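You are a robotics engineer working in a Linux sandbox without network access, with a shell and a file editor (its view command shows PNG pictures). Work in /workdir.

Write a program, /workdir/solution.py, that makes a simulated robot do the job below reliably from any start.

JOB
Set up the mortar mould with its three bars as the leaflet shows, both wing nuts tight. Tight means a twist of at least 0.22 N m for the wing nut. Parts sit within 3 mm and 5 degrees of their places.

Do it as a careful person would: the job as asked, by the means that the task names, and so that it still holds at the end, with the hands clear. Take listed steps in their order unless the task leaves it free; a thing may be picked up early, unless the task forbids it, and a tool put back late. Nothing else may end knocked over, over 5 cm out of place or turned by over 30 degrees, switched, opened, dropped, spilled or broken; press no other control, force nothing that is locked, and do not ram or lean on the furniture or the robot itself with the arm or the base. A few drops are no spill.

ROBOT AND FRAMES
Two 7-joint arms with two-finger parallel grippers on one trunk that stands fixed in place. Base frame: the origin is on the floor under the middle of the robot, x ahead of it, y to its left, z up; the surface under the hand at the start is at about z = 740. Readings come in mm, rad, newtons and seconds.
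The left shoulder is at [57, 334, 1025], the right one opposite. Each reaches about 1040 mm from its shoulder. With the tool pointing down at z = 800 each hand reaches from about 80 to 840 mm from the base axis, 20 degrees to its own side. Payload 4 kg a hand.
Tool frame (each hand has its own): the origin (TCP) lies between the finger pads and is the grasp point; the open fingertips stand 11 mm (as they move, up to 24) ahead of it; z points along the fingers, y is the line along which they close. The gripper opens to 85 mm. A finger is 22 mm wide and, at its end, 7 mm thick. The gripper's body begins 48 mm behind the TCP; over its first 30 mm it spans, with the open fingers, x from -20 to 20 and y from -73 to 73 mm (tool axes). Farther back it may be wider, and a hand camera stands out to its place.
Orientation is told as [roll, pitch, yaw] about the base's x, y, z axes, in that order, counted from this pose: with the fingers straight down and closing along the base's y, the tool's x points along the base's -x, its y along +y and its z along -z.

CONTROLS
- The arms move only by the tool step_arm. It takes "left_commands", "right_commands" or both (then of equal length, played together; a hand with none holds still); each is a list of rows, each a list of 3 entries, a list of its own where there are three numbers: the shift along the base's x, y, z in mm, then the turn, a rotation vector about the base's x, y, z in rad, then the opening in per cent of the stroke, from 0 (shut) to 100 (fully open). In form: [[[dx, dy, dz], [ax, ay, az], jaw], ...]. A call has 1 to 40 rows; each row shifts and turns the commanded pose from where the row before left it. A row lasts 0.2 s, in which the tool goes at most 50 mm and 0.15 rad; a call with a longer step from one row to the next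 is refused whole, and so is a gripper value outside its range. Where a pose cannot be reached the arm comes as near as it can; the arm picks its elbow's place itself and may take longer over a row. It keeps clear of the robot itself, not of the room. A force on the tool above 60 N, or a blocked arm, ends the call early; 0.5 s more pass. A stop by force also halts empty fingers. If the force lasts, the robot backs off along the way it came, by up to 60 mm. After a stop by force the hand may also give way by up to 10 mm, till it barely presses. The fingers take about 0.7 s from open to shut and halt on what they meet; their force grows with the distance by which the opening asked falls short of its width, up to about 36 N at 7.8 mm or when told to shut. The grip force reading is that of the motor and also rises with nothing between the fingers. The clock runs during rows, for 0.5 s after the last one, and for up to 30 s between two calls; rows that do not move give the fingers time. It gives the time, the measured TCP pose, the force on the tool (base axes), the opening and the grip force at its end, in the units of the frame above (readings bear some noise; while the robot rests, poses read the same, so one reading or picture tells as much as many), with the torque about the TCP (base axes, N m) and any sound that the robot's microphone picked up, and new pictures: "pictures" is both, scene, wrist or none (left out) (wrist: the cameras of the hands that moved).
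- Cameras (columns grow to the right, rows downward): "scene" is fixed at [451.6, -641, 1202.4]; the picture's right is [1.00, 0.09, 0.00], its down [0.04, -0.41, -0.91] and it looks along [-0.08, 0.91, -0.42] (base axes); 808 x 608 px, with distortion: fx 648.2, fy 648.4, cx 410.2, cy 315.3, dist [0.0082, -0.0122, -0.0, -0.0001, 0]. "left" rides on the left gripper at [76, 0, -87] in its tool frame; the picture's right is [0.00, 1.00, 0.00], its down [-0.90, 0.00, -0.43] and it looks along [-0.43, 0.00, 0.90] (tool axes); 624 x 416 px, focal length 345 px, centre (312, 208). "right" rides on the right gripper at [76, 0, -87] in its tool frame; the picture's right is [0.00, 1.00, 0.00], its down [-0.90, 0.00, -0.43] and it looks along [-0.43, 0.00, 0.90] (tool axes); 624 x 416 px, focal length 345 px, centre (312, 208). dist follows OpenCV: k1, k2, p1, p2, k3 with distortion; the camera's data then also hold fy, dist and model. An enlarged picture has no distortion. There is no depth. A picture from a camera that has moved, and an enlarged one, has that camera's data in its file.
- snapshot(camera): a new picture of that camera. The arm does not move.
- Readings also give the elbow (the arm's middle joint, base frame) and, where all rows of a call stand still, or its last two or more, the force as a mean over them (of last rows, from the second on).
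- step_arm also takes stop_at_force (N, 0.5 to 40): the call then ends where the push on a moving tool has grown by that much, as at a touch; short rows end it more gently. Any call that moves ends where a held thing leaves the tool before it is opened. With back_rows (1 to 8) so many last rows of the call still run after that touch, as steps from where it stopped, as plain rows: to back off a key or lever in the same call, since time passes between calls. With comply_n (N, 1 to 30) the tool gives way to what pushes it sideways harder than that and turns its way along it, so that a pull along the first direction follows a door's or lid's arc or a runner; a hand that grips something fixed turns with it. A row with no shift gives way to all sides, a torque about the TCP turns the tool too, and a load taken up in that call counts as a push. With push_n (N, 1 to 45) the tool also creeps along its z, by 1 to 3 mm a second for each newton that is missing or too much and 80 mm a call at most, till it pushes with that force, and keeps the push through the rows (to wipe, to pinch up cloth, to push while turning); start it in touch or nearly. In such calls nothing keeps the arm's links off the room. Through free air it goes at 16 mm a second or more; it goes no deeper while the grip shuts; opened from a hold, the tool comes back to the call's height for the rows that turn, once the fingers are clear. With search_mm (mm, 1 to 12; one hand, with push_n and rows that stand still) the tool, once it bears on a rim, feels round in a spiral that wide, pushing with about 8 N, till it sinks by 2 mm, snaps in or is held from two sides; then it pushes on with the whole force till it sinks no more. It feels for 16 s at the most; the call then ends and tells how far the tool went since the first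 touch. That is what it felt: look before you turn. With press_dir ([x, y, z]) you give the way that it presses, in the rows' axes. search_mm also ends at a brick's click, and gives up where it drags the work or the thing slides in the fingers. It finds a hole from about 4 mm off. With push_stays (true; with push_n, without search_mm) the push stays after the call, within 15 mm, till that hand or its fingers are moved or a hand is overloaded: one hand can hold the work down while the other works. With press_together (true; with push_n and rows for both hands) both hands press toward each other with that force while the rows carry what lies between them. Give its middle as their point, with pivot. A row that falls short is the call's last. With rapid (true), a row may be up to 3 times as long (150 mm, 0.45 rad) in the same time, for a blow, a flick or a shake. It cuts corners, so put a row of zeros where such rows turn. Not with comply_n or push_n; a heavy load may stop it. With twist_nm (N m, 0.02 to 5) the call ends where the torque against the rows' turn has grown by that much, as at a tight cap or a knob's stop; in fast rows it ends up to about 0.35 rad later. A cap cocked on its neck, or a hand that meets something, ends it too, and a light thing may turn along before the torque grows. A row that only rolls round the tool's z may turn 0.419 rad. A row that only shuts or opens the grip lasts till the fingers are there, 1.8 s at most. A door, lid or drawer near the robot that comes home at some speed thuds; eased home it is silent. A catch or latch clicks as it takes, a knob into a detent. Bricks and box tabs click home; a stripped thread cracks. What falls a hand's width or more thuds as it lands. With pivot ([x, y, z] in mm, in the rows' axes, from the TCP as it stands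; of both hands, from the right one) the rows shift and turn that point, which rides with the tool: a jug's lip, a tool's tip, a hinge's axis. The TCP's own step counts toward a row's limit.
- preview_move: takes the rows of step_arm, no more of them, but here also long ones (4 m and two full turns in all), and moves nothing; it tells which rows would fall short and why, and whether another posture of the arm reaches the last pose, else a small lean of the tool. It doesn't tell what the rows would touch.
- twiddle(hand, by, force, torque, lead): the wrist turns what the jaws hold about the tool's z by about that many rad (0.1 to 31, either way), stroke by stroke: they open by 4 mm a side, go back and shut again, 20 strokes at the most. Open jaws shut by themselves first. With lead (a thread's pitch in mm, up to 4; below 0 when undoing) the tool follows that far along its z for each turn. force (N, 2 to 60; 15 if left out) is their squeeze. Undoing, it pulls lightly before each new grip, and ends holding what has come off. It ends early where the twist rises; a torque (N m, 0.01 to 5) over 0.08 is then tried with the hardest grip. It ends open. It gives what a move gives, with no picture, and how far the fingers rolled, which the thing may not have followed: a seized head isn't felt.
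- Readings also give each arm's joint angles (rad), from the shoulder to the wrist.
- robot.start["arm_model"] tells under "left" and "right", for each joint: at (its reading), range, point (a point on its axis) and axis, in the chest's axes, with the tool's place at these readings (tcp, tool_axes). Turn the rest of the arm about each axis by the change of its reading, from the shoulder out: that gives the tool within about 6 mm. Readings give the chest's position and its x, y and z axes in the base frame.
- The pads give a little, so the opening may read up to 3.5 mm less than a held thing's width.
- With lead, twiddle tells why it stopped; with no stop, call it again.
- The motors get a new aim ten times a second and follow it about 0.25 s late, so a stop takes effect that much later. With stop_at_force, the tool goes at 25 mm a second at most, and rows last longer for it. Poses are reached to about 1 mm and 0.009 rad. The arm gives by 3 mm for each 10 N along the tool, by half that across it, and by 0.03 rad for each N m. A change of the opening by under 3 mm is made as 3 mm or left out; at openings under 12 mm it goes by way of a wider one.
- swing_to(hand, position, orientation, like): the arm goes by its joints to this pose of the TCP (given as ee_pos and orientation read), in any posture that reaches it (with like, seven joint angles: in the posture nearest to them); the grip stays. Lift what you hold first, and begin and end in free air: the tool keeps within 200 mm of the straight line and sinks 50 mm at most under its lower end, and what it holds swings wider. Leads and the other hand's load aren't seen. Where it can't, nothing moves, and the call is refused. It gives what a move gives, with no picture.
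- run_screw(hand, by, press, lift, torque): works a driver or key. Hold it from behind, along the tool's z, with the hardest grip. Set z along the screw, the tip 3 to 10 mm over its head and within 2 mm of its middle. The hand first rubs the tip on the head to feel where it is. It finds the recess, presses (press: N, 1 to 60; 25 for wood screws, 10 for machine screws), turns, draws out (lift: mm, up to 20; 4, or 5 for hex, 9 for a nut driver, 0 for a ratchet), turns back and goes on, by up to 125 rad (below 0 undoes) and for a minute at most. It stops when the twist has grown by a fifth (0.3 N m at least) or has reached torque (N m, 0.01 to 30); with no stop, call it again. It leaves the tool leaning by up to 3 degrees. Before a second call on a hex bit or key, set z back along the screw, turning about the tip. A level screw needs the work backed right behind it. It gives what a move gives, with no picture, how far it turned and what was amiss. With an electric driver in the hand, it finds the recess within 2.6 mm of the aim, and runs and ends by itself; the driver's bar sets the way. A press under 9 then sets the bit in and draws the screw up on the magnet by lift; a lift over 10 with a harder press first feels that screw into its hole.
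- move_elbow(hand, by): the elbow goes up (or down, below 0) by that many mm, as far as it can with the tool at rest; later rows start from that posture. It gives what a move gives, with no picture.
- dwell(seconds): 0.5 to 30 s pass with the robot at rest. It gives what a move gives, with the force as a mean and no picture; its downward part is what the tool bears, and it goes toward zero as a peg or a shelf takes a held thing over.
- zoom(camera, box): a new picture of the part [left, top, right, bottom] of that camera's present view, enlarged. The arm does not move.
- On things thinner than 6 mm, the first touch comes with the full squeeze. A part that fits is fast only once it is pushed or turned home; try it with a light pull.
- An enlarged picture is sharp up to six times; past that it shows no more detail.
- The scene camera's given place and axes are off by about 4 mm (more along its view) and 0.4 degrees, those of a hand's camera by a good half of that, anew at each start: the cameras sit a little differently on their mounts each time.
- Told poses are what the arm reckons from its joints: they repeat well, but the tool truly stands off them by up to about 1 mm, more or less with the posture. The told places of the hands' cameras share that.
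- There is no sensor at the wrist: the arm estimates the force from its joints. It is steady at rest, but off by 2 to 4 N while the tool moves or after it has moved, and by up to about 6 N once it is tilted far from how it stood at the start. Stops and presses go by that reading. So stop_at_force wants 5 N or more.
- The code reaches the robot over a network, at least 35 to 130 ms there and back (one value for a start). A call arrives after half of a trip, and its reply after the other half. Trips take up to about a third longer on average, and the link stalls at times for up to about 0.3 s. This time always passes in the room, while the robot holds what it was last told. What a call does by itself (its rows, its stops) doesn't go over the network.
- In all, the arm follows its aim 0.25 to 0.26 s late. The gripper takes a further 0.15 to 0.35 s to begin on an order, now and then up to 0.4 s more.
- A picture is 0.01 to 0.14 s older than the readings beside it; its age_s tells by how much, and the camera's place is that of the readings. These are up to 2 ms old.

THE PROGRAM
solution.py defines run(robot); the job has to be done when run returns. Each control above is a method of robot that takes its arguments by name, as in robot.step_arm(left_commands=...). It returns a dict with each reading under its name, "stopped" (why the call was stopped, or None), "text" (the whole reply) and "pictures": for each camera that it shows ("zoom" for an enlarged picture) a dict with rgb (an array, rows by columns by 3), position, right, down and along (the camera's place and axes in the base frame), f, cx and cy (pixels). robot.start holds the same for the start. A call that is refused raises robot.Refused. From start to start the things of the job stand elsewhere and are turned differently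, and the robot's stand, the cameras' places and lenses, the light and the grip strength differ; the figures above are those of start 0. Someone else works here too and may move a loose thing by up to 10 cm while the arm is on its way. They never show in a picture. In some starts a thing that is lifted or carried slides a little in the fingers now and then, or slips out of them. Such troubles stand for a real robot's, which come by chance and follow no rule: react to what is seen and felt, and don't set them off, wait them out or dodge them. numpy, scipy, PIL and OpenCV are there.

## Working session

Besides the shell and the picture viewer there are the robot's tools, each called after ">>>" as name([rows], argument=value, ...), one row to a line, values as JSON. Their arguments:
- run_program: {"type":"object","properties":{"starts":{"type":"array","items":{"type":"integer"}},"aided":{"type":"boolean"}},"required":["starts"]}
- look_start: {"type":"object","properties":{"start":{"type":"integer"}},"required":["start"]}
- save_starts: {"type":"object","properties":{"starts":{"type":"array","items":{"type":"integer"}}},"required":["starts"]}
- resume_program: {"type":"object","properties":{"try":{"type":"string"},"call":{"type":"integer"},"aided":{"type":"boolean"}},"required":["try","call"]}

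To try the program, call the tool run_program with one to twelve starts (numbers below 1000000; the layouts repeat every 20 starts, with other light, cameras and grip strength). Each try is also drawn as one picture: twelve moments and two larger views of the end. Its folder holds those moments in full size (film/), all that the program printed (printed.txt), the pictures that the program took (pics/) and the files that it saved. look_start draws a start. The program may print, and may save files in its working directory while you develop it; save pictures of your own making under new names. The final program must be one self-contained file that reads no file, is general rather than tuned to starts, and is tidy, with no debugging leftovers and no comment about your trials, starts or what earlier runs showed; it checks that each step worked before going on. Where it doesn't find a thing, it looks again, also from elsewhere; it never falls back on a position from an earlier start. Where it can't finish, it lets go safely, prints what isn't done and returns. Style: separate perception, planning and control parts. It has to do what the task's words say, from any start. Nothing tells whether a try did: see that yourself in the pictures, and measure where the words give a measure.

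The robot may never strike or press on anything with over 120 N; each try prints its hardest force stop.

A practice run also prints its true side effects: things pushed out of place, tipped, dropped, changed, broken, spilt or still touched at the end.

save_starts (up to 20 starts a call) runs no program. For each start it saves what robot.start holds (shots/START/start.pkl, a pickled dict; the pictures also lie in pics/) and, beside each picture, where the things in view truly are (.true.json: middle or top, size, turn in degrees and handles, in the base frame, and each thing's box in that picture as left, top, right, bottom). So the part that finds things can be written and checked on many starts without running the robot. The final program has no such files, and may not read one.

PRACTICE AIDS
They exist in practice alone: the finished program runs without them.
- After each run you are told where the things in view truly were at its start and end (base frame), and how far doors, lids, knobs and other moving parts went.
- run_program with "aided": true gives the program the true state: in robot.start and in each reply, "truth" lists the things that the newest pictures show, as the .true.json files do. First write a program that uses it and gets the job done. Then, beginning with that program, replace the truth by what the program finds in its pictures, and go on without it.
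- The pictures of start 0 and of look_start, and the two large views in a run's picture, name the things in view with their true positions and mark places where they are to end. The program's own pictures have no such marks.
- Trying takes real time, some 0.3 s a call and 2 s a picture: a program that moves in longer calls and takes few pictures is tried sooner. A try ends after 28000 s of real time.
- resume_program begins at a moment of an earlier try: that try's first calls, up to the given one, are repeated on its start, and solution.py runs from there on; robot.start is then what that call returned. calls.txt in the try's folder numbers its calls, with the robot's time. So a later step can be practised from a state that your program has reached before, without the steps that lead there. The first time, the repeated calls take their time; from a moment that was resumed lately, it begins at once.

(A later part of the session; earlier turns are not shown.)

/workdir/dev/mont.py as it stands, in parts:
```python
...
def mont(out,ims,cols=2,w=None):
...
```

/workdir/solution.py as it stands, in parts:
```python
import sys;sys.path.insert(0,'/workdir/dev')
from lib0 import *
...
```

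View /workdir/pics/m.png

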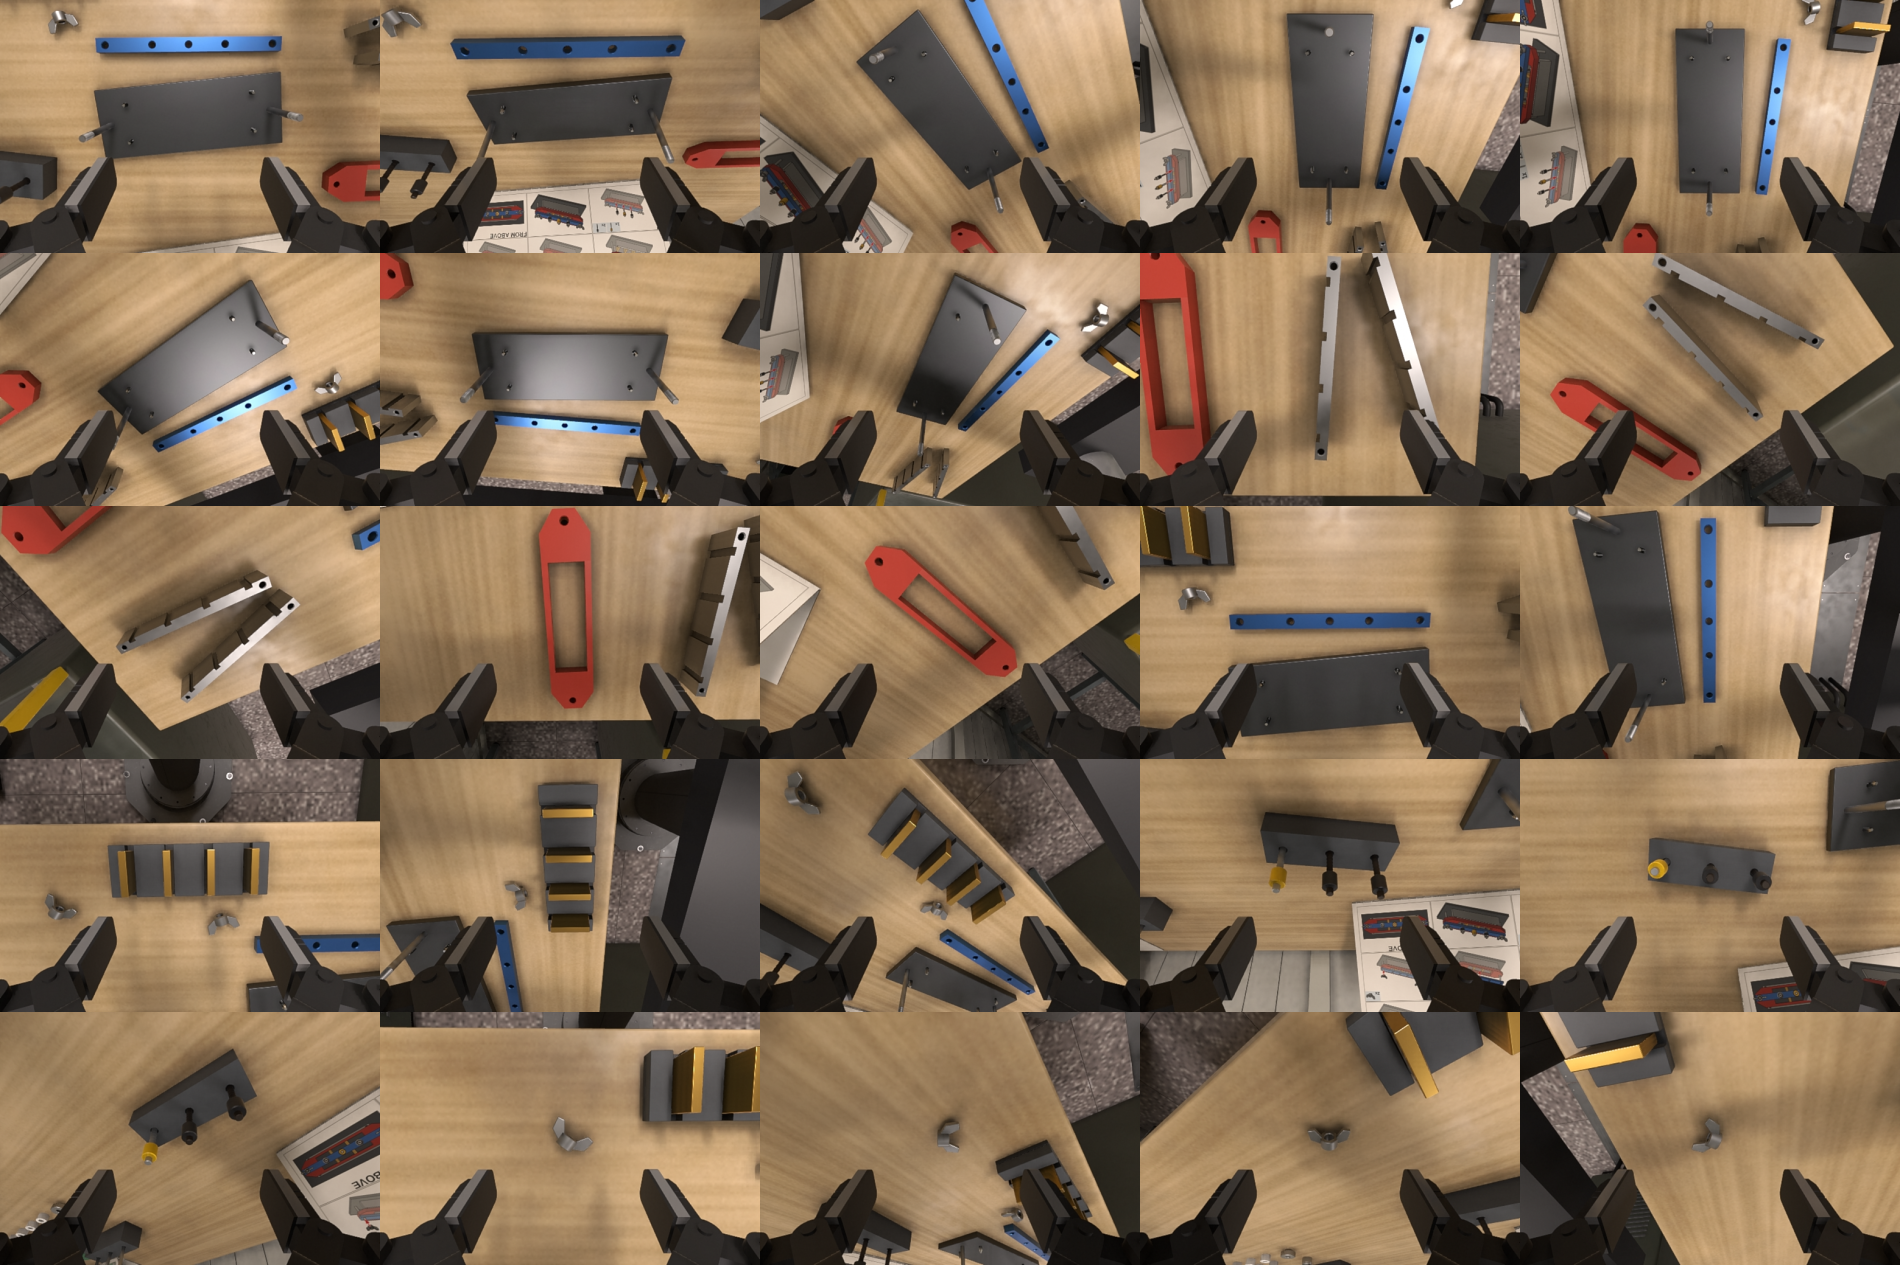

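```bash
mkdir -p /workdir/src; cd /workdir/src; cat > 10_geometry.py <<'EOF'
"""Sets up the mortar mould: walls, dividers, hopper frame, bar guide, wing nuts and bars.

Lengths are in mm, angles in rad and poses are 4x4 matrices in the robot's base frame.
"""
import itertools
from dataclasses import dataclass, field

import cv2
import numpy as np
from scipy import ndimage
from scipy.spatial import ConvexHull
from scipy.spatial.transform import Rotation

# ======================================================================================
# Geometry
# ======================================================================================

X, Y, Z = np.eye(3)
DEG = np.pi / 180


def pose(position=(0, 0, 0), axes=None):
    result = np.eye(4)
    result[:3, 3] = position
    if axes is not None:
        result[:3, :3] = axes
    return result


def shift(x=0.0, y=0.0, z=0.0):
    return pose((x, y, z))


def turn(vector):
    return pose(axes=Rotation.from_rotvec(vector).as_matrix())


def level(x, y, z, yaw):
    return shift(x, y, z) @ turn(yaw * Z)


def nudge(six):
    """The pose of a shift (first three numbers) and a rotation vector (last three)."""
    return shift(*six[:3]) @ turn(six[3:6])


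def about(point, motion):
    """The motion, taken about the given point instead of the origin."""
    return pose(point) @ motion @ pose(-np.asarray(point, float))


def inverse(frame):
    return pose(-frame[:3, :3].T @ frame[:3, 3], frame[:3, :3].T)


def apply(frame, points):
    return np.asarray(points, float) @ frame[:3, :3].T + frame[:3, 3]


def place_of(frame):
    return frame[:3, 3].copy()


def yaw_of(frame):
    return np.arctan2(frame[1, 0], frame[0, 0])


def turn_between(first, second):
    return Rotation.from_matrix(second[:3, :3] @ first[:3, :3].T).as_rotvec()


def angle_between(first, second):
    return np.linalg.norm(turn_between(first, second))


def distance(first, second):
    return np.linalg.norm(first[:3, 3] - second[:3, 3])


def wrap(angle, period=2 * np.pi):
    return (angle + period / 2) % period - period / 2


def unit(vectors):
    vectors = np.asarray(vectors, float)
    return vectors / np.maximum(np.linalg.norm(vectors, axis=-1, keepdims=True), 1e-9)


class Solid:
    """A convex body, given by its corners."""

    def __init__(self, corners, planes=None):
        self.corners = np.asarray(corners, float)
        if planes is None:
            planes = np.unique(ConvexHull(self.corners).equations.round(5), axis=0)
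        self.planes = planes

    def moved(self, frame):
        return Solid(apply(frame, self.corners), self.planes @ inverse(frame))

    def gap(self, points):
        """How far the points are outside (a lower bound; below 0 inside)."""
        return (points @ self.planes[:, :3].T + self.planes[:, 3]).max(axis=-1)

    def hides(self, eye, points, margin):
        """Which lines from the eye to the points pass through the body, grown by the margin."""
        start = self.planes[:, :3] @ eye + self.planes[:, 3] - margin
        slope = (points - eye) @ self.planes[:, :3].T
        slope[np.abs(slope) < 1e-9] = 1e-9
        cut = -start / slope
        enters = np.where(slope < 0, cut, 0.0).max(axis=1)
        leaves = np.where(slope > 0, cut, 1.0).min(axis=1)
        return enters < leaves


def block(xs, ys, zs):
    return Solid(list(itertools.product(xs, ys, zs)))


def rectangle(half_x, half_y, x=0.0, y=0.0):
    return [(x - half_x, y - half_y), (x + half_x, y - half_y),
            (x + half_x, y + half_y), (x - half_x, y + half_y)]

EOF
cat > 20_shapes.py <<'EOF'

# ======================================================================================
# Models of the parts and of the gripper
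# ======================================================================================


class Shape:
    """A thing's visible edges, as points along them, and the solids that it is made of.

    Each edge point has a tangent and the two faces that meet there, each as its normal and as
    the way across it to the next edge. Round flanks give an outline that depends on the view.
    """

    def __init__(self, name, spacing=3.0):
        self.name, self.spacing = name, spacing
        self.edges = np.zeros((0, 6, 3))
        self.tags = np.zeros(0, "U8")
        self.flanks, self.solids = [], []

    def _add(self, tag, *columns):
        rows = np.stack(np.broadcast_arrays(*columns), axis=1)
        self.edges = np.concatenate([self.edges, rows])
        self.tags = np.concatenate([self.tags, [tag] * len(rows)])

    def _line(self, tag, start, end, *faces):
        length = np.linalg.norm(end - start)
        count = max(2, round(length / self.spacing))
        inset = min(1.2, 0.35 * length) / length
        along = np.linspace(inset, 1 - inset, count)[:, None]
        self._add(tag, start + along * (end - start), (end - start) / length, *faces)

    def prism(self, outline, low, high, tag="side", solid=True, across=6.0, frame=np.eye(4)):
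        """An outline (anticlockwise round the material) drawn out along the frame's z."""
        ring = apply(frame, [(x, y, low) for x, y in outline])
        up = frame[:3, 2]
        rise = (high - low) * up
        for before, start, end in zip(np.roll(ring, 1, 0), ring, np.roll(ring, -1, 0)):
            out = unit(np.cross(end - start, up))
            self._line(tag, start + rise, end + rise, up, -across * out, out, -rise)
            self._line("foot", start, end, -up, -across * out, out, rise)
            if np.cross(start - before, end - start) @ up > 0:
                self._line("corner", start, start + rise, out, end - start,
                           unit(np.cross(start - before, up)), before - start)
        if solid:
            self.solids.append(Solid(np.vstack([ring, ring + rise])))
        return self

    def _spokes(self, radius, frame):
        count = max(12, round(4 * np.pi * radius / self.spacing))
        angles = (np.arange(count) + 0.5) * 2 * np.pi / count
        return np.outer(np.cos(angles), frame[:3, 0]) + np.outer(np.sin(angles), frame[:3, 1])

    def hole(self, centre, radius, facing=1, tag="hole", frame=np.eye(4)):
        """The mouth of a hole in a face that looks up (1) or down (-1) the frame's z."""
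        out, normal = self._spokes(radius, frame), facing * frame[:3, 2]
        self._add(tag, apply(frame, centre) + radius * out, np.cross(normal, out),
                  normal, 6.0 * out, normal, 6.0 * out)
        return self

    def rod(self, centre, low, high, radius, top_radius=None, rims=(True, True), tag="rod",
            frame=np.eye(4)):
        """A cylinder or cut cone along the frame's z, with or without its two rims as edges."""
        up = frame[:3, 2]
        ends = apply(frame, [(*centre, low), (*centre, high)])
        radii = (radius, top_radius or radius)
        corners = []
        for end, size, facing, is_edge in zip(ends, radii, (-1, 1), rims):
            out = self._spokes(size, frame)
            if is_edge:
                self._add(tag + "rim", end + size * out, np.cross(up, out), facing * up,
                          -size * out, out, -facing * (high - low) * up)
            corners.append(end + size * self._spokes(0, frame))
        self.flanks.append((ends, radii, tag))
        self.solids.append(Solid(np.vstack(corners)))
        return self

    def outline(self, eye, pixel):
        """Points, tangents and tags of the edges that face the eye and stand clear of others.

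        pixel is the angle that one pixel of the picture spans.
        """
        point, tangent, *faces = self.edges.transpose(1, 0, 2)
        reach = np.linalg.norm(eye - point, axis=1)
        sight = (eye - point) / reach[:, None]
        sideways = unit(np.cross(tangent, sight))
        seen, crowded = np.zeros(len(point), bool), np.zeros(len(point), bool)
        for normal, across in (faces[:2], faces[2:]):
            facing = np.sum(normal * sight, axis=1) > 0
            width = np.abs(np.sum(across * sideways, axis=1)) / (reach * pixel)
            seen |= facing
            crowded |= facing & (width > 0.5) & (width < 2.5)
        keep = seen & ~crowded & (np.abs(np.sum(tangent * sight, axis=1)) < 0.95)
        points, tangents, tags = [point[keep]], [tangent[keep]], list(self.tags[keep])
        for ends, radii, tag in self.flanks:
            axis, length = unit(ends[1] - ends[0]), np.linalg.norm(ends[1] - ends[0])
            away = eye - ends[0]
            height, off_axis = away @ axis, away - (away @ axis) * axis
            spread = np.linalg.norm(off_axis)
            lean = (radii[0] + (radii[1] - radii[0]) * height / length) / max(spread, 1e-6)
            count = min(round(length / self.spacing) + 1,
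                        int(length * spread / (away @ away) / pixel / 2.5))
            if abs(lean) > 0.7 or count < 1:
                continue
            along = ((np.arange(count) + 1) / (count + 1))[:, None]
            for side in (-1, 1):
                out = lean * off_axis + side * np.sqrt(1 - lean ** 2) * np.cross(axis, off_axis)
                low, high = ends + np.outer(radii, unit(out))
                points.append(low + along * (high - low))
                tangents.append(np.tile(unit(high - low), (count, 1)))
                tags += [tag] * count
        return np.vstack(points), np.vstack(tangents), np.array(tags)

    def solids_at(self, frame):
        return [solid.moved(frame) for solid in self.solids]

EOF
cat > 30_vision.py <<'EOF'

# ======================================================================================
# Perception: fitting the models to the edges in a picture
# ======================================================================================


class View:
    """A picture of a hand's camera with its pose and the solids that are in its way."""

    def __init__(self, picture, mount=np.eye(4), blockers=()):
        self.rgb = np.ascontiguousarray(picture["rgb"]).astype(np.float32)
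        axes = np.column_stack([picture[key] for key in ("right", "down", "along")])
        self.told = pose(picture["position"], Rotation.from_matrix(axes).as_matrix())
        self.frame = self.told @ mount
        self.focal = picture["f"]
        self.centre = np.array([picture["cx"], picture["cy"]]) - 0.5
        self.size = np.array(self.rgb.shape[1::-1])
        self.blockers = list(blockers)

    def pixels(self, points, frame=None):
        local = apply(inverse(self.frame if frame is None else frame), points)
        return self.centre + self.focal * local[..., :2] / np.maximum(local[..., 2:], 1.0)

    def on_plane(self, pixels, height):
        """Where the pixels' rays meet the level plane at that height."""
        flat = (np.asarray(pixels, float) - self.centre) / self.focal
        rays = np.concatenate([flat, np.ones_like(flat[..., :1])], axis=-1) @ self.frame[:3, :3].T
        return self.frame[:3, 3] + rays * (height - self.frame[2, 3]) / rays[..., 2:]

    def colours(self, pixels, image=None):
        pixels = np.asarray(pixels, np.float32)
        grid = pixels.reshape(len(pixels), -1, 2)
        values = cv2.remap(self.rgb if image is None else image, grid[..., 0], grid[..., 1],
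                           cv2.INTER_LINEAR, borderMode=cv2.BORDER_REPLICATE)
        return values.reshape(*pixels.shape[:-1], -1)

    def shows(self, points, solids=()):
        """Which points are in the picture with nothing in front of them."""
        pixels, eye = self.pixels(points), self.frame[:3, 3]
        clear = np.all((pixels > 3) & (pixels < self.size - 4), axis=1)
        for group, margin in ((self.blockers, 1.0), (solids, -0.25)):
            for solid in group:
                clear[clear] = ~solid.hides(eye, points[clear], margin)
        return clear


class Trace:
    """The edges of a shape at a pose, as a view should show them, and what it does show there."""

    STEP = 0.5
    FAINTEST = 2.0

    def __init__(self, view, shape, frame, others=()):
        self.view = view
        points, tangents, tags = shape.outline(apply(inverse(frame), view.frame[:3, 3]),
                                               1 / view.focal)
        keep = view.shows(apply(frame, points), shape.solids_at(frame) + list(others))
        self.points, self.tags = points[keep], tags[keep]
        self.pixels = view.pixels(apply(frame, self.points))
        self.along = unit(view.pixels(apply(frame, self.points + 0.1 * tangents[keep])) - self.pixels)
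        self.normals = self.along[:, ::-1] * (1, -1)
        self.targets, self.weights = self.pixels, np.zeros(len(self.points))

    def steepness(self, reach):
        """Offsets across each edge (pixels) and how fast the colour changes there."""
        offsets = np.arange(-reach - 1, reach + 1.01, self.STEP)
        if not len(self.points):
            return offsets[1:-1], np.zeros((0, len(offsets) - 2))
        line = self.pixels[:, None] + offsets[:, None] * self.normals[:, None]
        profile = sum(self.view.colours(line + side * self.along[:, None]) for side in (-1, 0, 1)) / 3
        change = np.linalg.norm(profile[:, 2:] - profile[:, :-2], axis=2) / np.sqrt(3)
        return offsets[1:-1], change

    def search(self, reach):
        """Finds the likeliest edge within reach (pixels) of each point."""
        offsets, change = self.steepness(reach)
        left, middle, right = change[:, :-2], change[:, 1:-1], change[:, 2:]
        peaks = (middle >= left) & (middle > right) & (middle > self.FAINTEST)
        merit = peaks * np.sqrt(middle) * np.exp(-0.5 * (offsets[1:-1] / (0.7 * reach)) ** 2)
        rows, best = np.arange(len(change)), merit.argmax(axis=1)
        left, middle, right = left[rows, best], middle[rows, best], right[rows, best]
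        fraction = 0.5 * (left - right) / np.minimum(left - 2 * middle + right, -1e-6)
        found = offsets[best + 1] + self.STEP * np.clip(fraction, -1, 1)
        self.targets = self.pixels + found[:, None] * self.normals
        self.weights = peaks[rows, best] * middle / (middle + 6.0)
        return self

    def misfit(self, frame, camera=None):
        pixels = self.view.pixels(apply(frame, self.points), camera)
        return np.sum((pixels - self.targets) * self.normals, axis=1)


def solve(misfit, weights, start, spread, tolerance):
    """Robust least squares for misfit(x) in pixels, with x known to within spread of zero."""
    steps = np.diag(spread * 1e-3)
    base = misfit(start)
    slopes = np.column_stack([(misfit(start + step) - base) / 1e-3 for step in steps])
    change = np.zeros(len(start))
    for width in (4 * tolerance, 2 * tolerance, tolerance, tolerance, tolerance):
        weight = weights / (1 + ((base + slopes @ change) / width) ** 2) ** 2
        normal = slopes.T @ (weight[:, None] * slopes) + np.eye(len(start))
        change = -np.linalg.solve(normal, slopes.T @ (weight * base) + start / spread)
    return start + change * spread, np.linalg.inv(normal) * np.outer(spread, spread)

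EOF
cat > ../dev/meas.py <<'EOF'
import pickle,sys
for f in ('10_geometry','20_shapes','30_vision'):exec(open(f'/workdir/src/{f}.py').read())
sys.path.insert(0,'/workdir/dev');from mont import mont
np.set_printoptions(precision=2,suppress=True,linewidth=170)
D=pickle.load(open('/workdir/runs/007_start0/D.pkl','rb'))
def rect(v,F,xs,ys,s=8):
    gx,gy=np.meshgrid(np.arange(xs[0],xs[1],1/s),np.arange(ys[1],ys[0],-1/s))
    im=v.colours(v.pixels(apply(F,np.stack([gx,gy,0*gx],-1))))
    im=np.clip(im,0,255).astype(np.uint8)[:,:,::-1].copy()
    for x in range(int(np.ceil(xs[0])),int(xs[1])):
        u=int((x-xs[0])*s);cv2.line(im,(u,0),(u,12 if x%5==0 else 5),(0,255,255))
        if x%10==0:cv2.putText(im,str(x),(u-10,26),0,.45,(0,255,255))
    for y in range(int(np.ceil(ys[0])),int(ys[1])):
        u=int((ys[1]-y)*s);cv2.line(im,(0,u),(12 if y%5==0 else 5,u),(0,255,255))
        if y%10==0:cv2.putText(im,str(y),(14,u+5),0,.45,(0,255,255))
    return im
def draw(v,trs,s=1):
    im=cv2.resize(v.rgb.astype(np.uint8)[:,:,::-1],None,fx=s,fy=s,interpolation=cv2.INTER_CUBIC)
    for t in trs:
        for p,q,w in zip(t.pixels,t.targets,t.weights):
            c=(0,255,0) if w>0 and np.linalg.norm(p-q)<1 else (0,0,255)
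            cv2.circle(im,tuple(np.round(((p+.5)*s-.5)*16).astype(int)),16,c,-1,cv2.LINE_AA,4)
    return im
def fit6(vs,sh,F,reaches=(8,5,3,2,2),spread=np.array([10,10,10,.1,.1,.1]),k=1):
    x=np.zeros(6)
    for r in reaches:
        trs=[Trace(v,sh,F@nudge(x)).search(r*k) for v in vs]
        x,C=solve(lambda x:np.concatenate([t.misfit(F@nudge(x)) for t in trs]),np.concatenate([t.weights for t in trs]),x,spread,r*k/4)
    return F@nudge(x),trs
EOF
cd /workdir; python3 - <<'EOF'
exec(open('dev/meas.py').read())
base=Shape('base').prism(rectangle(128,50),0,10)
F=level(516,250,740,-84*DEG)
vs=[View(d['pic']) for d in D['base']]
# joint: mount, pose, thickness
for h in (8,10,12):
  base=Shape('base').prism(rectangle(128,50),0,h)
  x=np.zeros(10);sp=np.array([3,3,3,.005,.005,.005,10,10,3,.1])
  for r in (8,5,3,2,2):
    for v in vs:v.frame=v.told@nudge(x[:6])
    P=lambda x:F@level(*x[6:])
    trs=[Trace(v,base,P(x)).search(r) for v in vs]
    mf=lambda x:np.concatenate([t.misfit(P(x),t.view.told@nudge(x[:6])) for t in trs])
    w=np.concatenate([t.weights for t in trs])
    x,C=solve(mf,w,x,sp,r/4)
  print(h,x*[1,1,1,1e3,1e3,1e3,1,1,1,1e3],np.median(np.abs(mf(x)[w>0])),np.sqrt(np.diag(C))*[1,1,1,1e3,1e3,1e3,1,1,1,1e3])
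  if h==10:
    M=nudge(x[:6]);B=P(x);pickle.dump((M,B),open('dev/cal0.pkl','wb'))
    for v in vs:
        G,_=fit6([v],base,B,(2,2),np.array([3,3,3,1e-5,1e-5,.1]));print('  ',place_of(inverse(B)@G),yaw_of(inverse(B)@G)*1e3)
ims=[]
d=D['base'][0]
ims.append(rect(View(d['zooms'][0],M),B@shift(z=10),(70,135),(-52,52),6))
ims.append(rect(View(d['zooms'][0],M),B@shift(z=22),(70,135),(-52,52),6))
d=D['base'][1]
ims.append(rect(View(d['zooms'][0],M),B@turn(X*np.pi/2),(85,135),(0,104),6))
ims.append(rect(View(d['zooms'][0],M),B@shift(y=-26)@turn(X*np.pi/2),(75,100),(0,40),15))
mont('pics/m.png',ims,4)
EOF
```

```text
8 [ 2.19 -0.19 -2.66 -4.16 -4.18  3.6  -0.87 -0.03  3.72 -9.34] 0.19262929252727382 [0.58 0.41 0.22 1.19 1.83 2.53 0.06 0.06 0.2  2.85]
10 [  2.01   0.13  -2.7   -3.46  -3.93   4.87  -0.89   0.06   1.83 -10.55] 0.20228172164165675 [0.57 0.39 0.2  1.14 1.81 2.44 0.06 0.04 0.18 2.78]
   [-0.03 -0.06  0.12] 0.8126525953536475
   [ 0.14  0.24 -0.32] 1.2150091846482916
   [-0.1  -0.08 -0.15] -0.927427185438335
   [0.05 0.21 0.31] 0.03643709905566806
   [ 0.01 -0.22  0.38] 0.42610355357513674
   [-0.18 -0.25 -0.12] -0.7092798191211341
   [0.16 0.16 0.25] -1.5029782509319765
   [-1.07 -0.59 -1.38] -1.3091631848298215
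12 [ 2.14 -0.09 -2.89 -4.11 -4.04  3.38 -0.88  0.   -0.06 -9.04] 0.20123913657004405 [0.57 0.39 0.2  1.15 1.82 2.51 0.06 0.04 0.19 2.83]
```

View /workdir/pics/m.png

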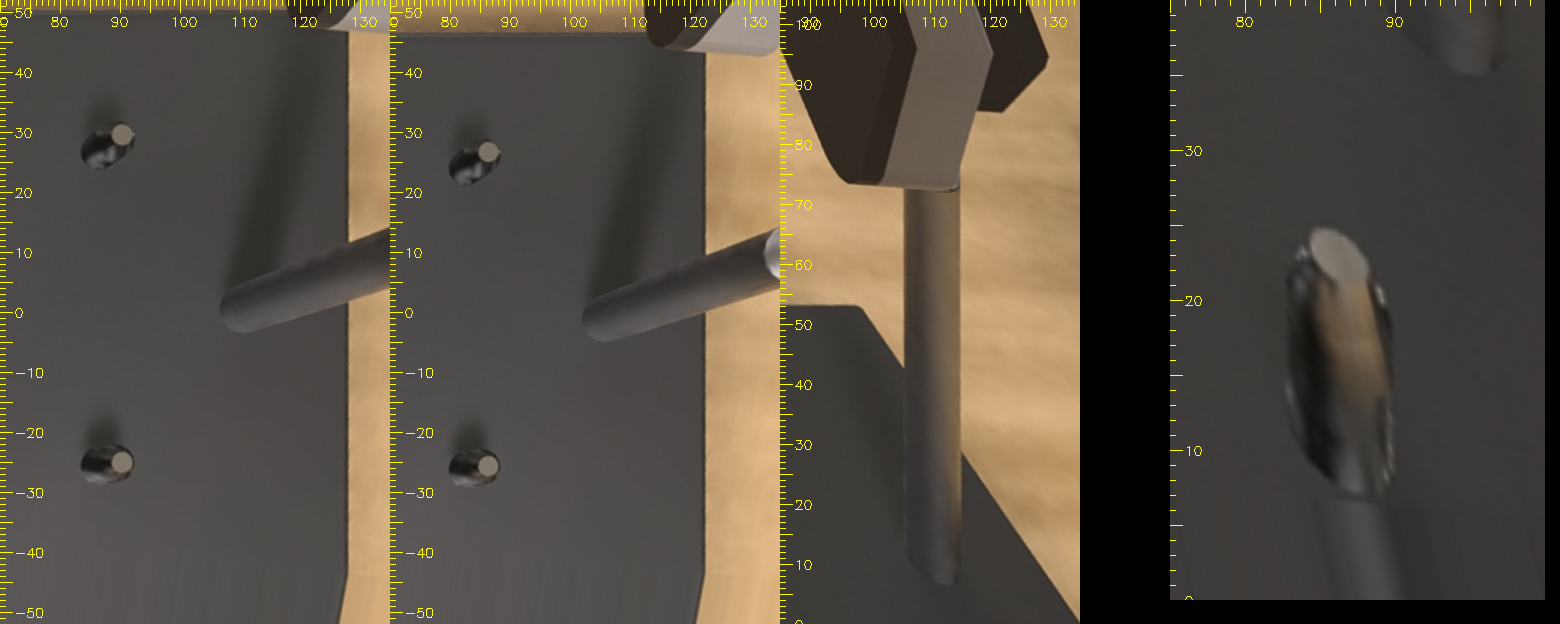

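```bash
cd /workdir; python3 - <<'EOF'
exec(open('dev/meas.py').read())
base=Shape('base').prism(rectangle(128,50),0,12)
for s in (-1,1):
    base.rod((110*s,0),12,78,4,rims=(False,False),tag='stud').rod((110*s,0),78,95,3.9,rims=(False,False),tag='thread').rod((110*s,0),95,96,3.9,3,rims=(False,True),tag='tip')
    for t in (-1,1):base.rod((86*s,26*t),12,20,3,rims=(False,False),tag='pin').rod((86*s,26*t),20,24,3,1.75,rims=(False,True),tag='cone')
F=level(515.1,250.9,740,-84.5*DEG)
vs=[View(d['pic']) for d in D['base'][:7]]
zs=[View(z) for d in D['base'][:7] for z in d['zooms']]
x=np.array([2,0,-2.8,-.004,-.004,.003,0,0,0,0]);sp=np.array([3,3,3,.005,.005,.005,10,10,.01,.1])
for r in (5,3,2,2):
    for v in vs:v.frame=v.told@nudge(x[:6])
    P=lambda x:F@level(*x[6:])
    trs=[Trace(v,base,P(x)).search(r) for v in vs]
    mf=lambda x:np.concatenate([t.misfit(P(x),t.view.told@nudge(x[:6])) for t in trs])
    w=np.concatenate([t.weights for t in trs])
    x,C=solve(mf,w,x,sp,r/4)
print(x*[1,1,1,1e3,1e3,1e3,1,1,1,1e3],np.median(np.abs(mf(x)[w>0])))
M=nudge(x[:6]);B=P(x);pickle.dump((M,B),open('dev/cal0.pkl','wb'));print(place_of(B),yaw_of(B)/DEG)
ims=[]
def top(tag,k,sh,F,h,wins):
    d=D[tag][k];vs=[View(d['pic'],M)]+[View(z,M) for z in d['zooms']]
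    G,trs=fit6(vs[:1],sh,F,spread=np.array([10,10,.01,1e-5,1e-5,.1]))
    G,trs=fit6(vs[1:],sh,G,(4,3),spread=np.array([10,10,1,1e-5,1e-5,.1]));print(tag,place_of(G),yaw_of(G)/DEG)
    for j,xs,ys,s in wins:ims.append(rect(vs[j],G@shift(z=h),xs,ys,s))
    return G
top('wall',0,Shape('w').prism(rectangle(94,6),0,40),level(444,570,740,-94*DEG),40,[(1,(62,97),(-9,9),22),(1,(10,45),(-9,9),22)])
top('frame',0,Shape('w').prism([(-122,-10),(-100,-28),(100,-28),(122,-10),(122,10),(100,28),(-100,28),(-122,10)],0,16),level(610,574,740,-88*DEG),16,[(1,(60,128),(-31,31),11)])
top('guide',0,Shape('w').prism(rectangle(122,9),0,12),level(419,248,740,-90*DEG),12,[(1,(38,128),(-11,11),9)])
mont('pics/m.png',[ims[0],ims[1],ims[2],ims[3]],2)
EOF
```

```text
[ 2.24  0.43 -2.75 -2.54 -4.54  3.5   0.1   0.83 -0.   -0.42] 0.26453039180722143
[515.94 250.88 740.  ] -84.52410828458899
wall [443.4  571.7  741.28] -94.00526970647593
frame [609.46 574.96 742.08] -87.70757449796527
guide [419.07 249.1  741.19] -89.60947236124834
```

View /workdir/pics/m.png

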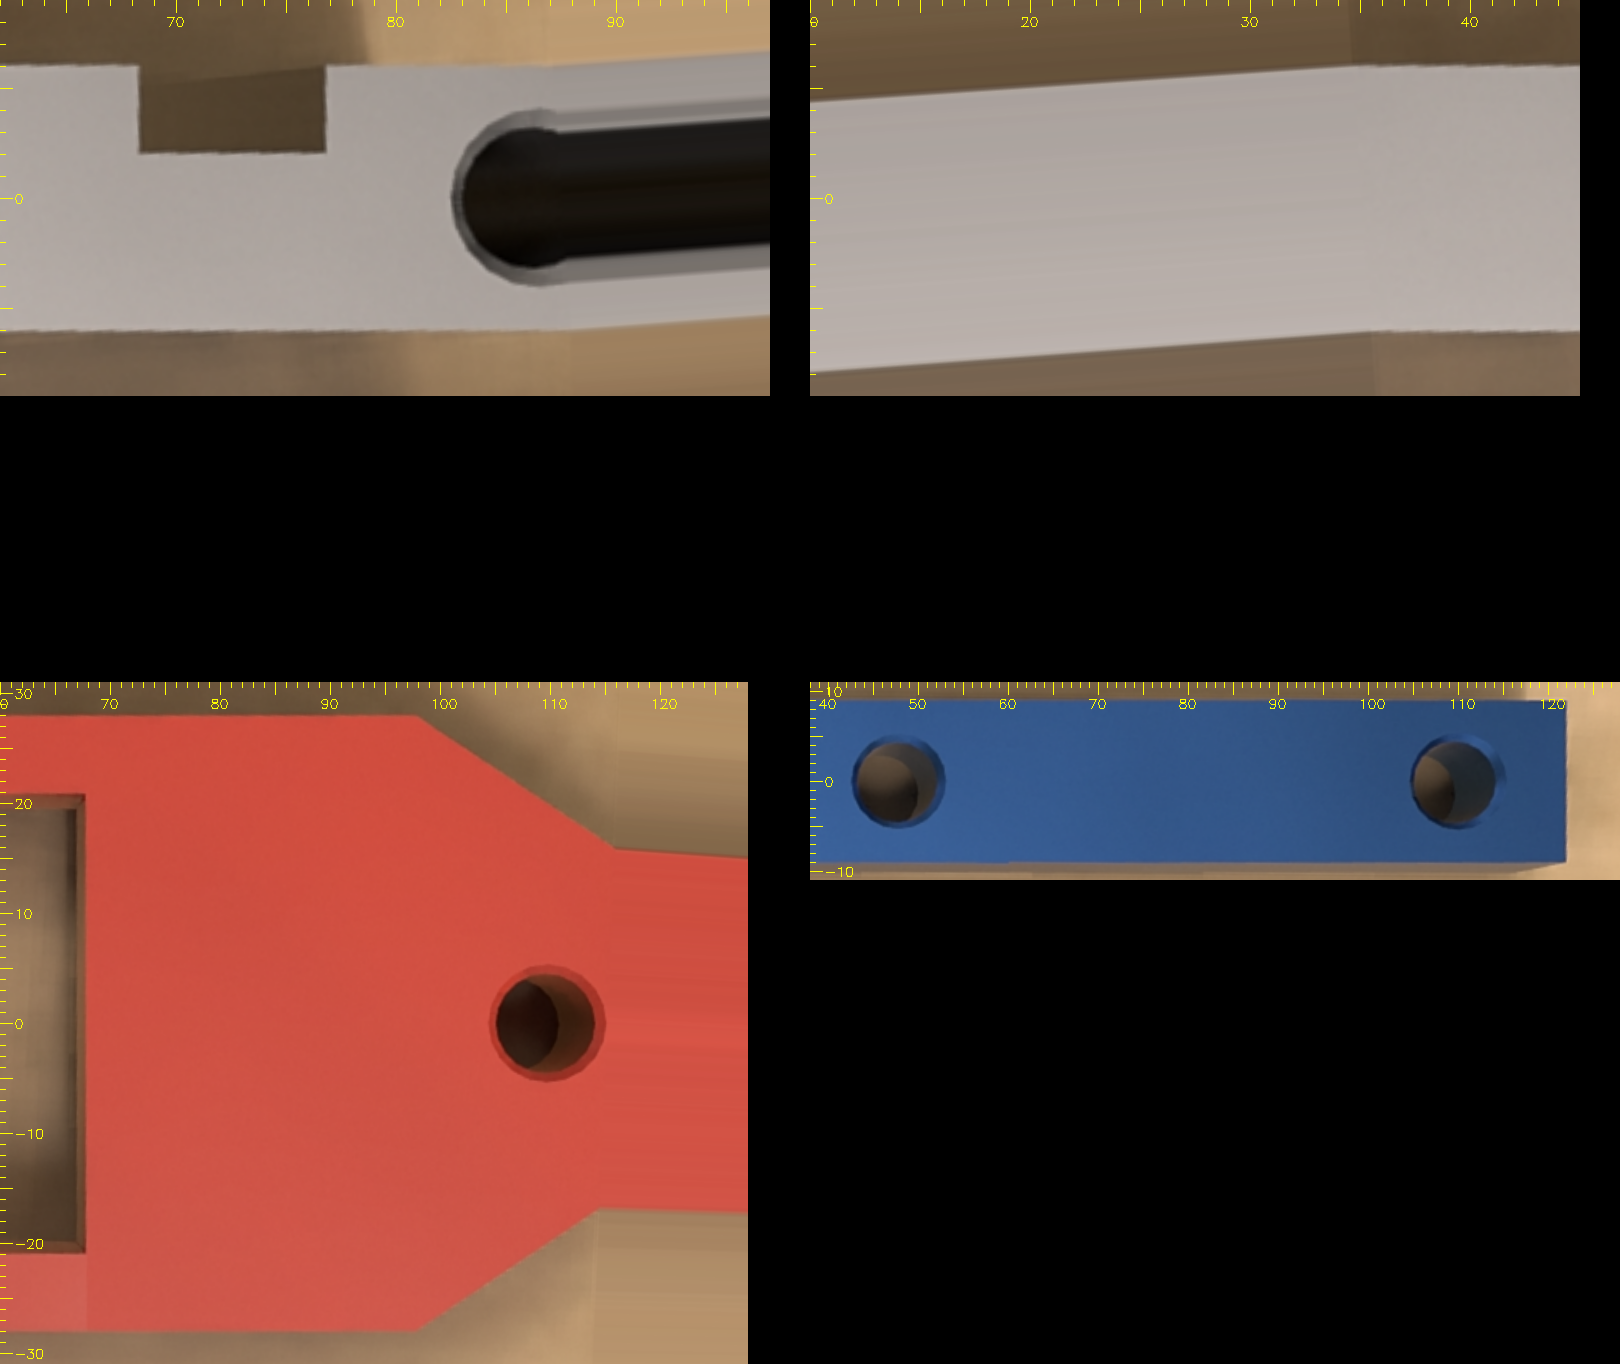

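```bash
cd /workdir; python3 - <<'EOF'
exec(open('dev/meas.py').read())
M,B=pickle.load(open('dev/cal0.pkl','rb'))
ims=[]
d=D['rack'][0];vs=[View(d['pic'],M)]+[View(z,M) for z in d['zooms']]
dv=Shape('d').prism(rectangle(4,23.5),0,40)
G,trs=fit6([View(d['pic'],M) for d in D['rack']],dv,level(324,21,746,-89*DEG),spread=np.array([10,10,1,1e-5,1e-5,.1]));print(place_of(G),yaw_of(G)/DEG)
ims.append(rect(vs[1],G@shift(z=40)@turn(Z*np.pi/2),(-27,27),(-8,8),14))
ims.append(rect(vs[0],G@shift(x=-22,z=12),(-95,95),(-35,35),4))
vb=[View(z,M) for d in D['bars'] for z in d['zooms']]
bar=Shape('b').rod((0,0),60,76,8.5,tag='c').rod((0,0),76,84,4,rims=(False,True)).rod((0,0),28,60,4,rims=(False,False))
G,trs=fit6([View(d['pic'],M) for d in D['bars']],bar,level(588,-83,746,-97*DEG),spread=np.array([10,10,.01,1e-5,1e-5,1e-5]));print(place_of(G),yaw_of(G)/DEG)
def side(v,G):
    e=apply(inverse(G),v.frame[:3,3]);a=np.arctan2(e[1],e[0]);print('elev',np.arctan2(e[2]-70,np.hypot(*e[:2]))/DEG)
    return G@turn(Z*(a+np.pi/2))@turn(X*np.pi/2)
ims.append(rect(vb[0],side(vb[0],G),(-16,16),(15,95),8))
ims.append(cv2.resize(draw(vb[0],[Trace(vb[0],bar,G).search(2)]),None,fx=1.2,fy=1.2))
vn=[View(z,M) for d in D['nut'] for z in d['zooms']]
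N=level(370,-114,748.5,(-126-90)*DEG)
ims.append(rect(vn[0],N@shift(z=2),(-25,25),(-15,15),15))
ims.append(vn[2].rgb.astype(np.uint8)[:,:,::-1])
mont('pics/m.png',ims,2)
EOF
```

```text
[324.22  22.2  745.37] -88.9847828258089
[588.19 -82.3  746.  ] -97.00000000000003
elev 34.66344745020887
```

View /workdir/pics/m.png

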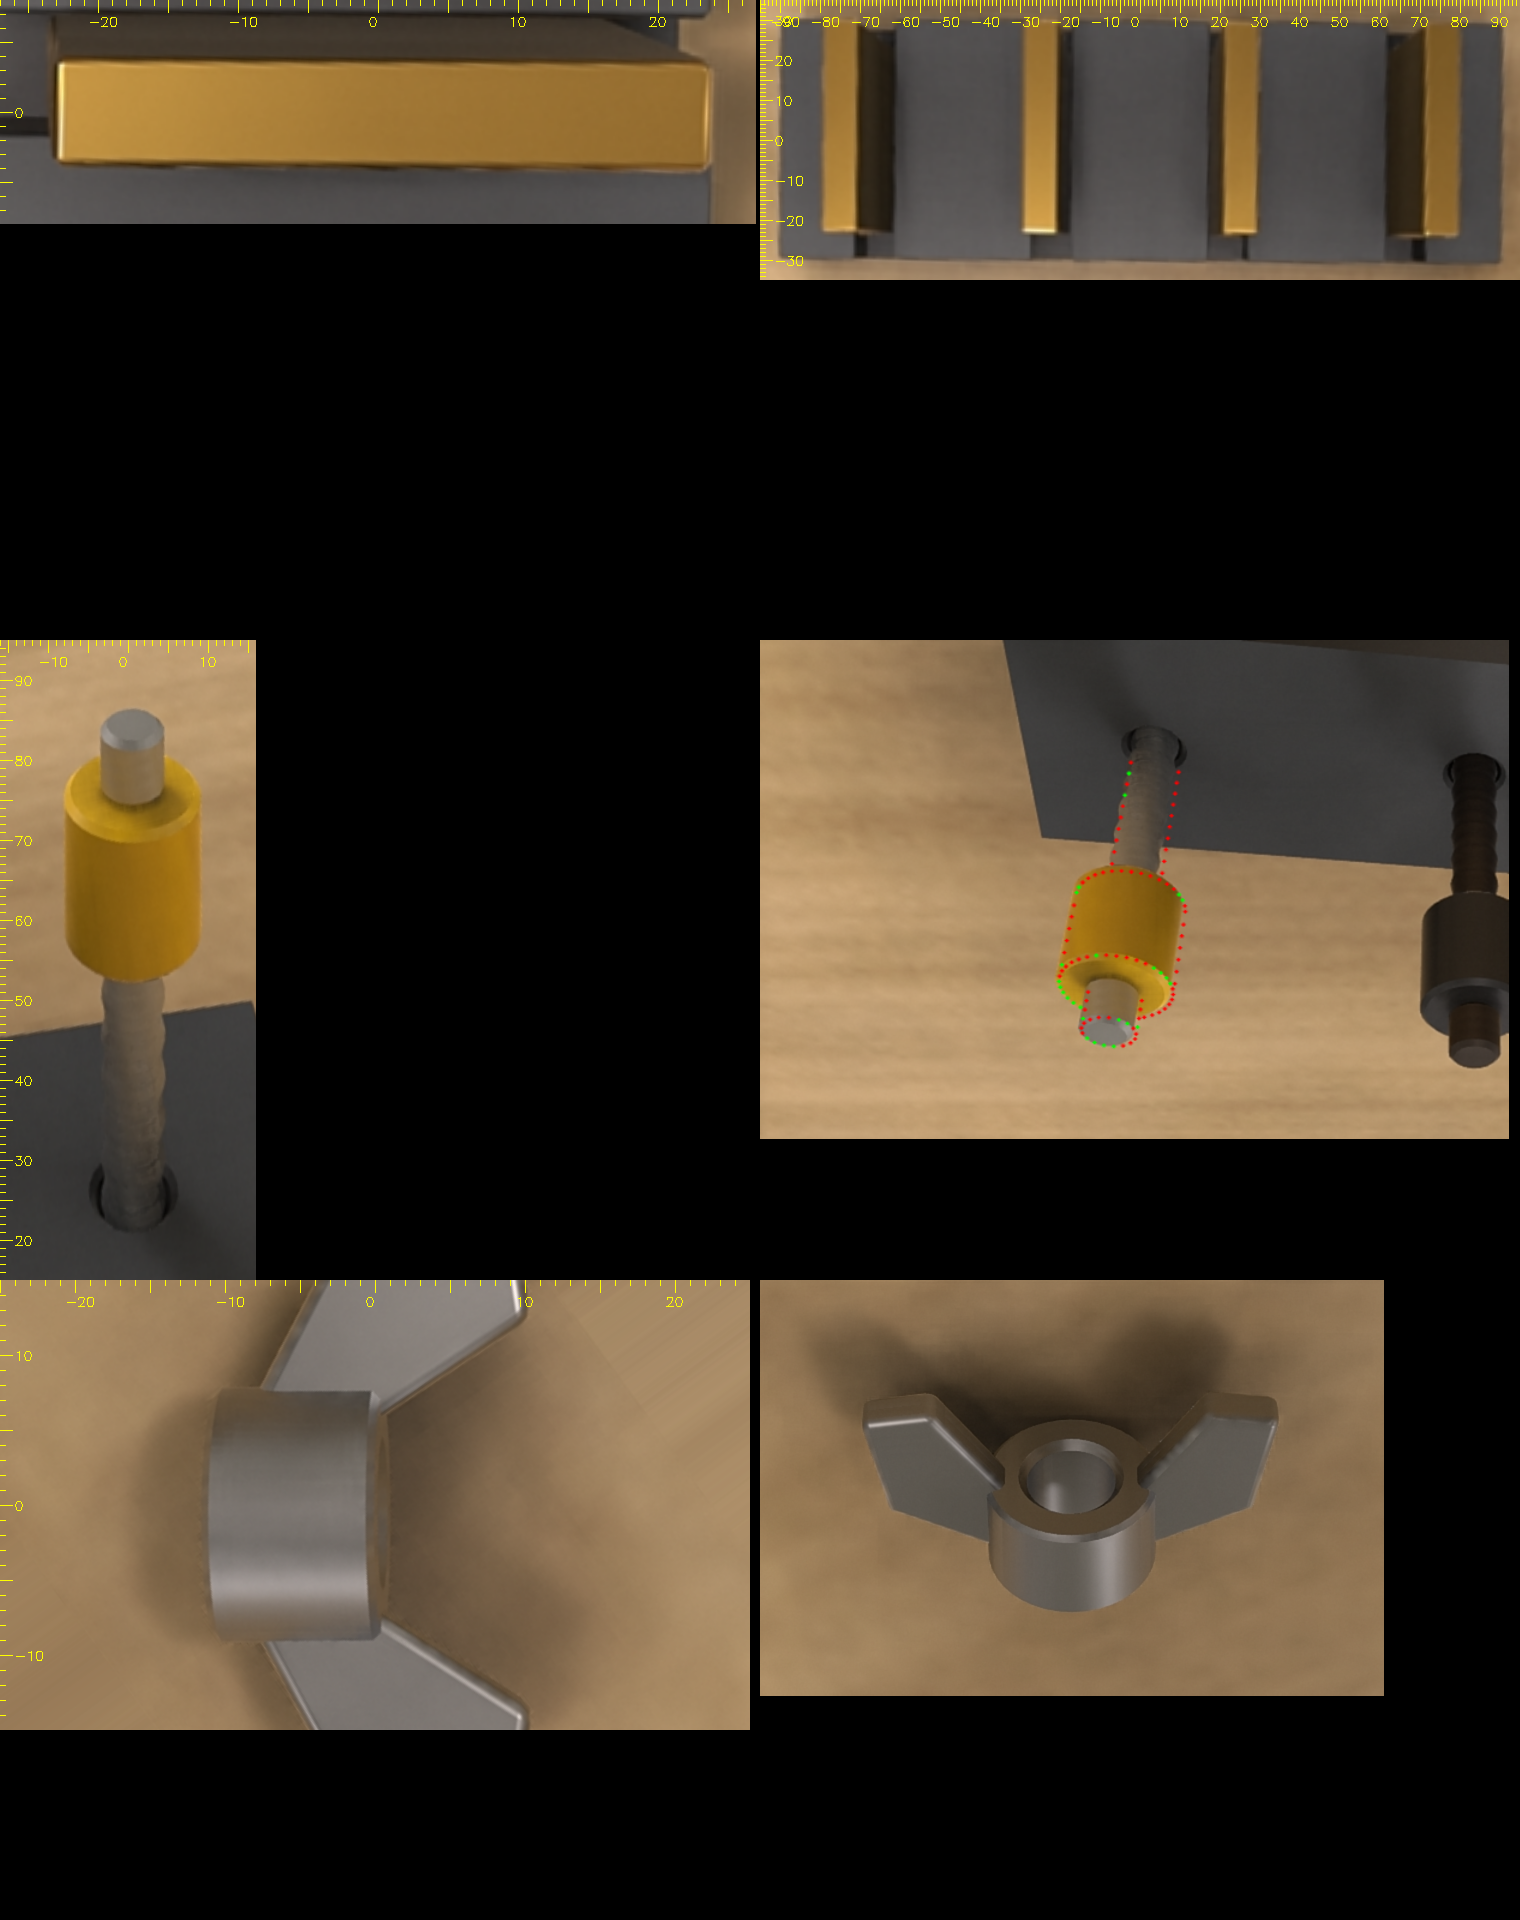

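```bash
cd /workdir; python3 - <<'EOF'
exec(open('dev/meas.py').read())
M,B=pickle.load(open('dev/cal0.pkl','rb'))
vn=[View(z,M) for d in D['nut'] for z in d['zooms']]
N=level(370,-114,748.5,-126*DEG)@shift(x=-11.2,y=-.7)@turn(-Z*np.pi/2)
ims=[rect(vn[0],N@shift(z=2),(-23,23),(-3,25),20)]
N2=N@turn(-X*np.pi/2)
ims.append(rect(vn[2],N2@shift(z=21),(-23,23),(-12,12),20))
mont('pics/m.png',ims,2)
EOF
```

```text
(no output)
```

View /workdir/pics/m.png

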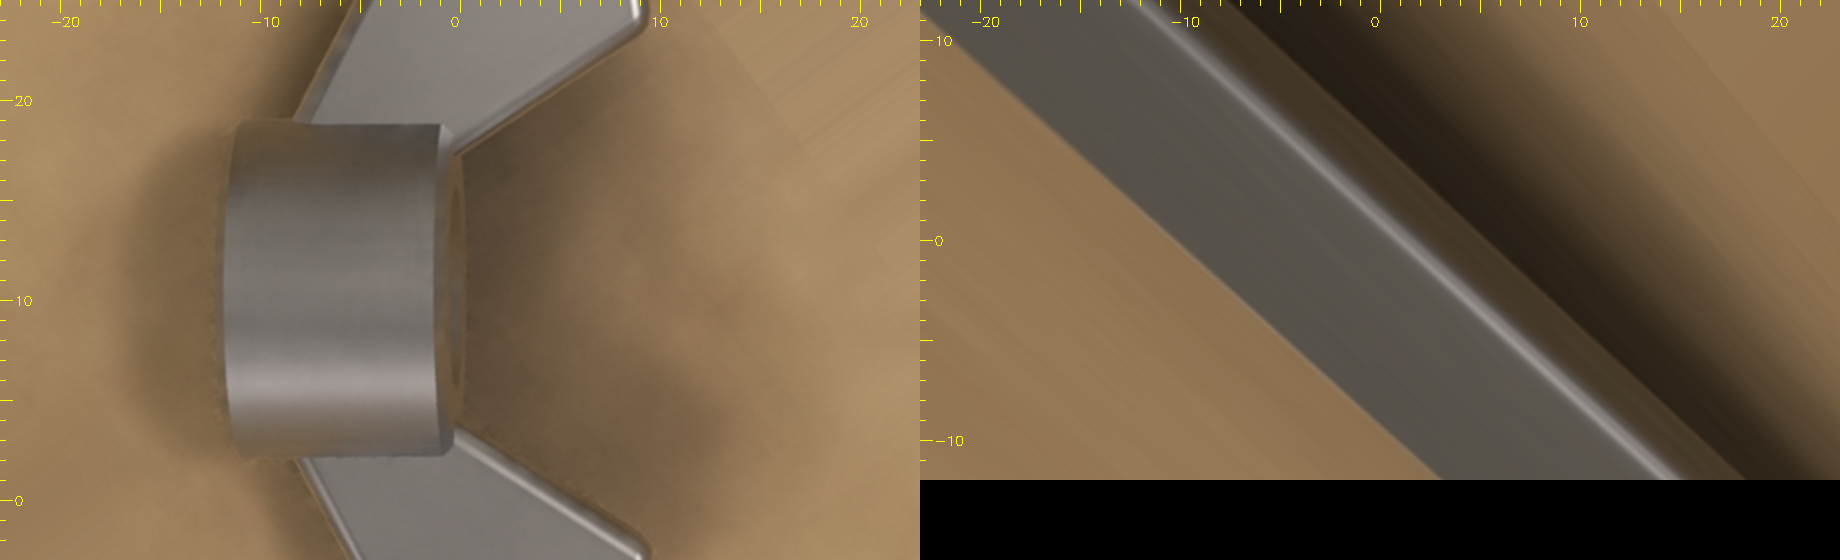

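```bash
cd /workdir; python3 - <<'EOF'
exec(open('dev/meas.py').read())
M,B=pickle.load(open('dev/cal0.pkl','rb'))
vn=[View(z,M) for d in D['nut'] for z in d['zooms']]
N=level(370,-114,748.5,-216*DEG)@shift(x=-11,y=-.7)@turn(-Z*np.pi/2)
ims=[rect(vn[0],N@shift(z=2),(-23,23),(-3,25),16)]
N2=N@turn(-X*np.pi/2)
ims.append(rect(vn[2],N2@shift(z=21),(-23,23),(-12,12),16))
mont('pics/m.png',ims,2)
EOF
```

```text
(no output)
```

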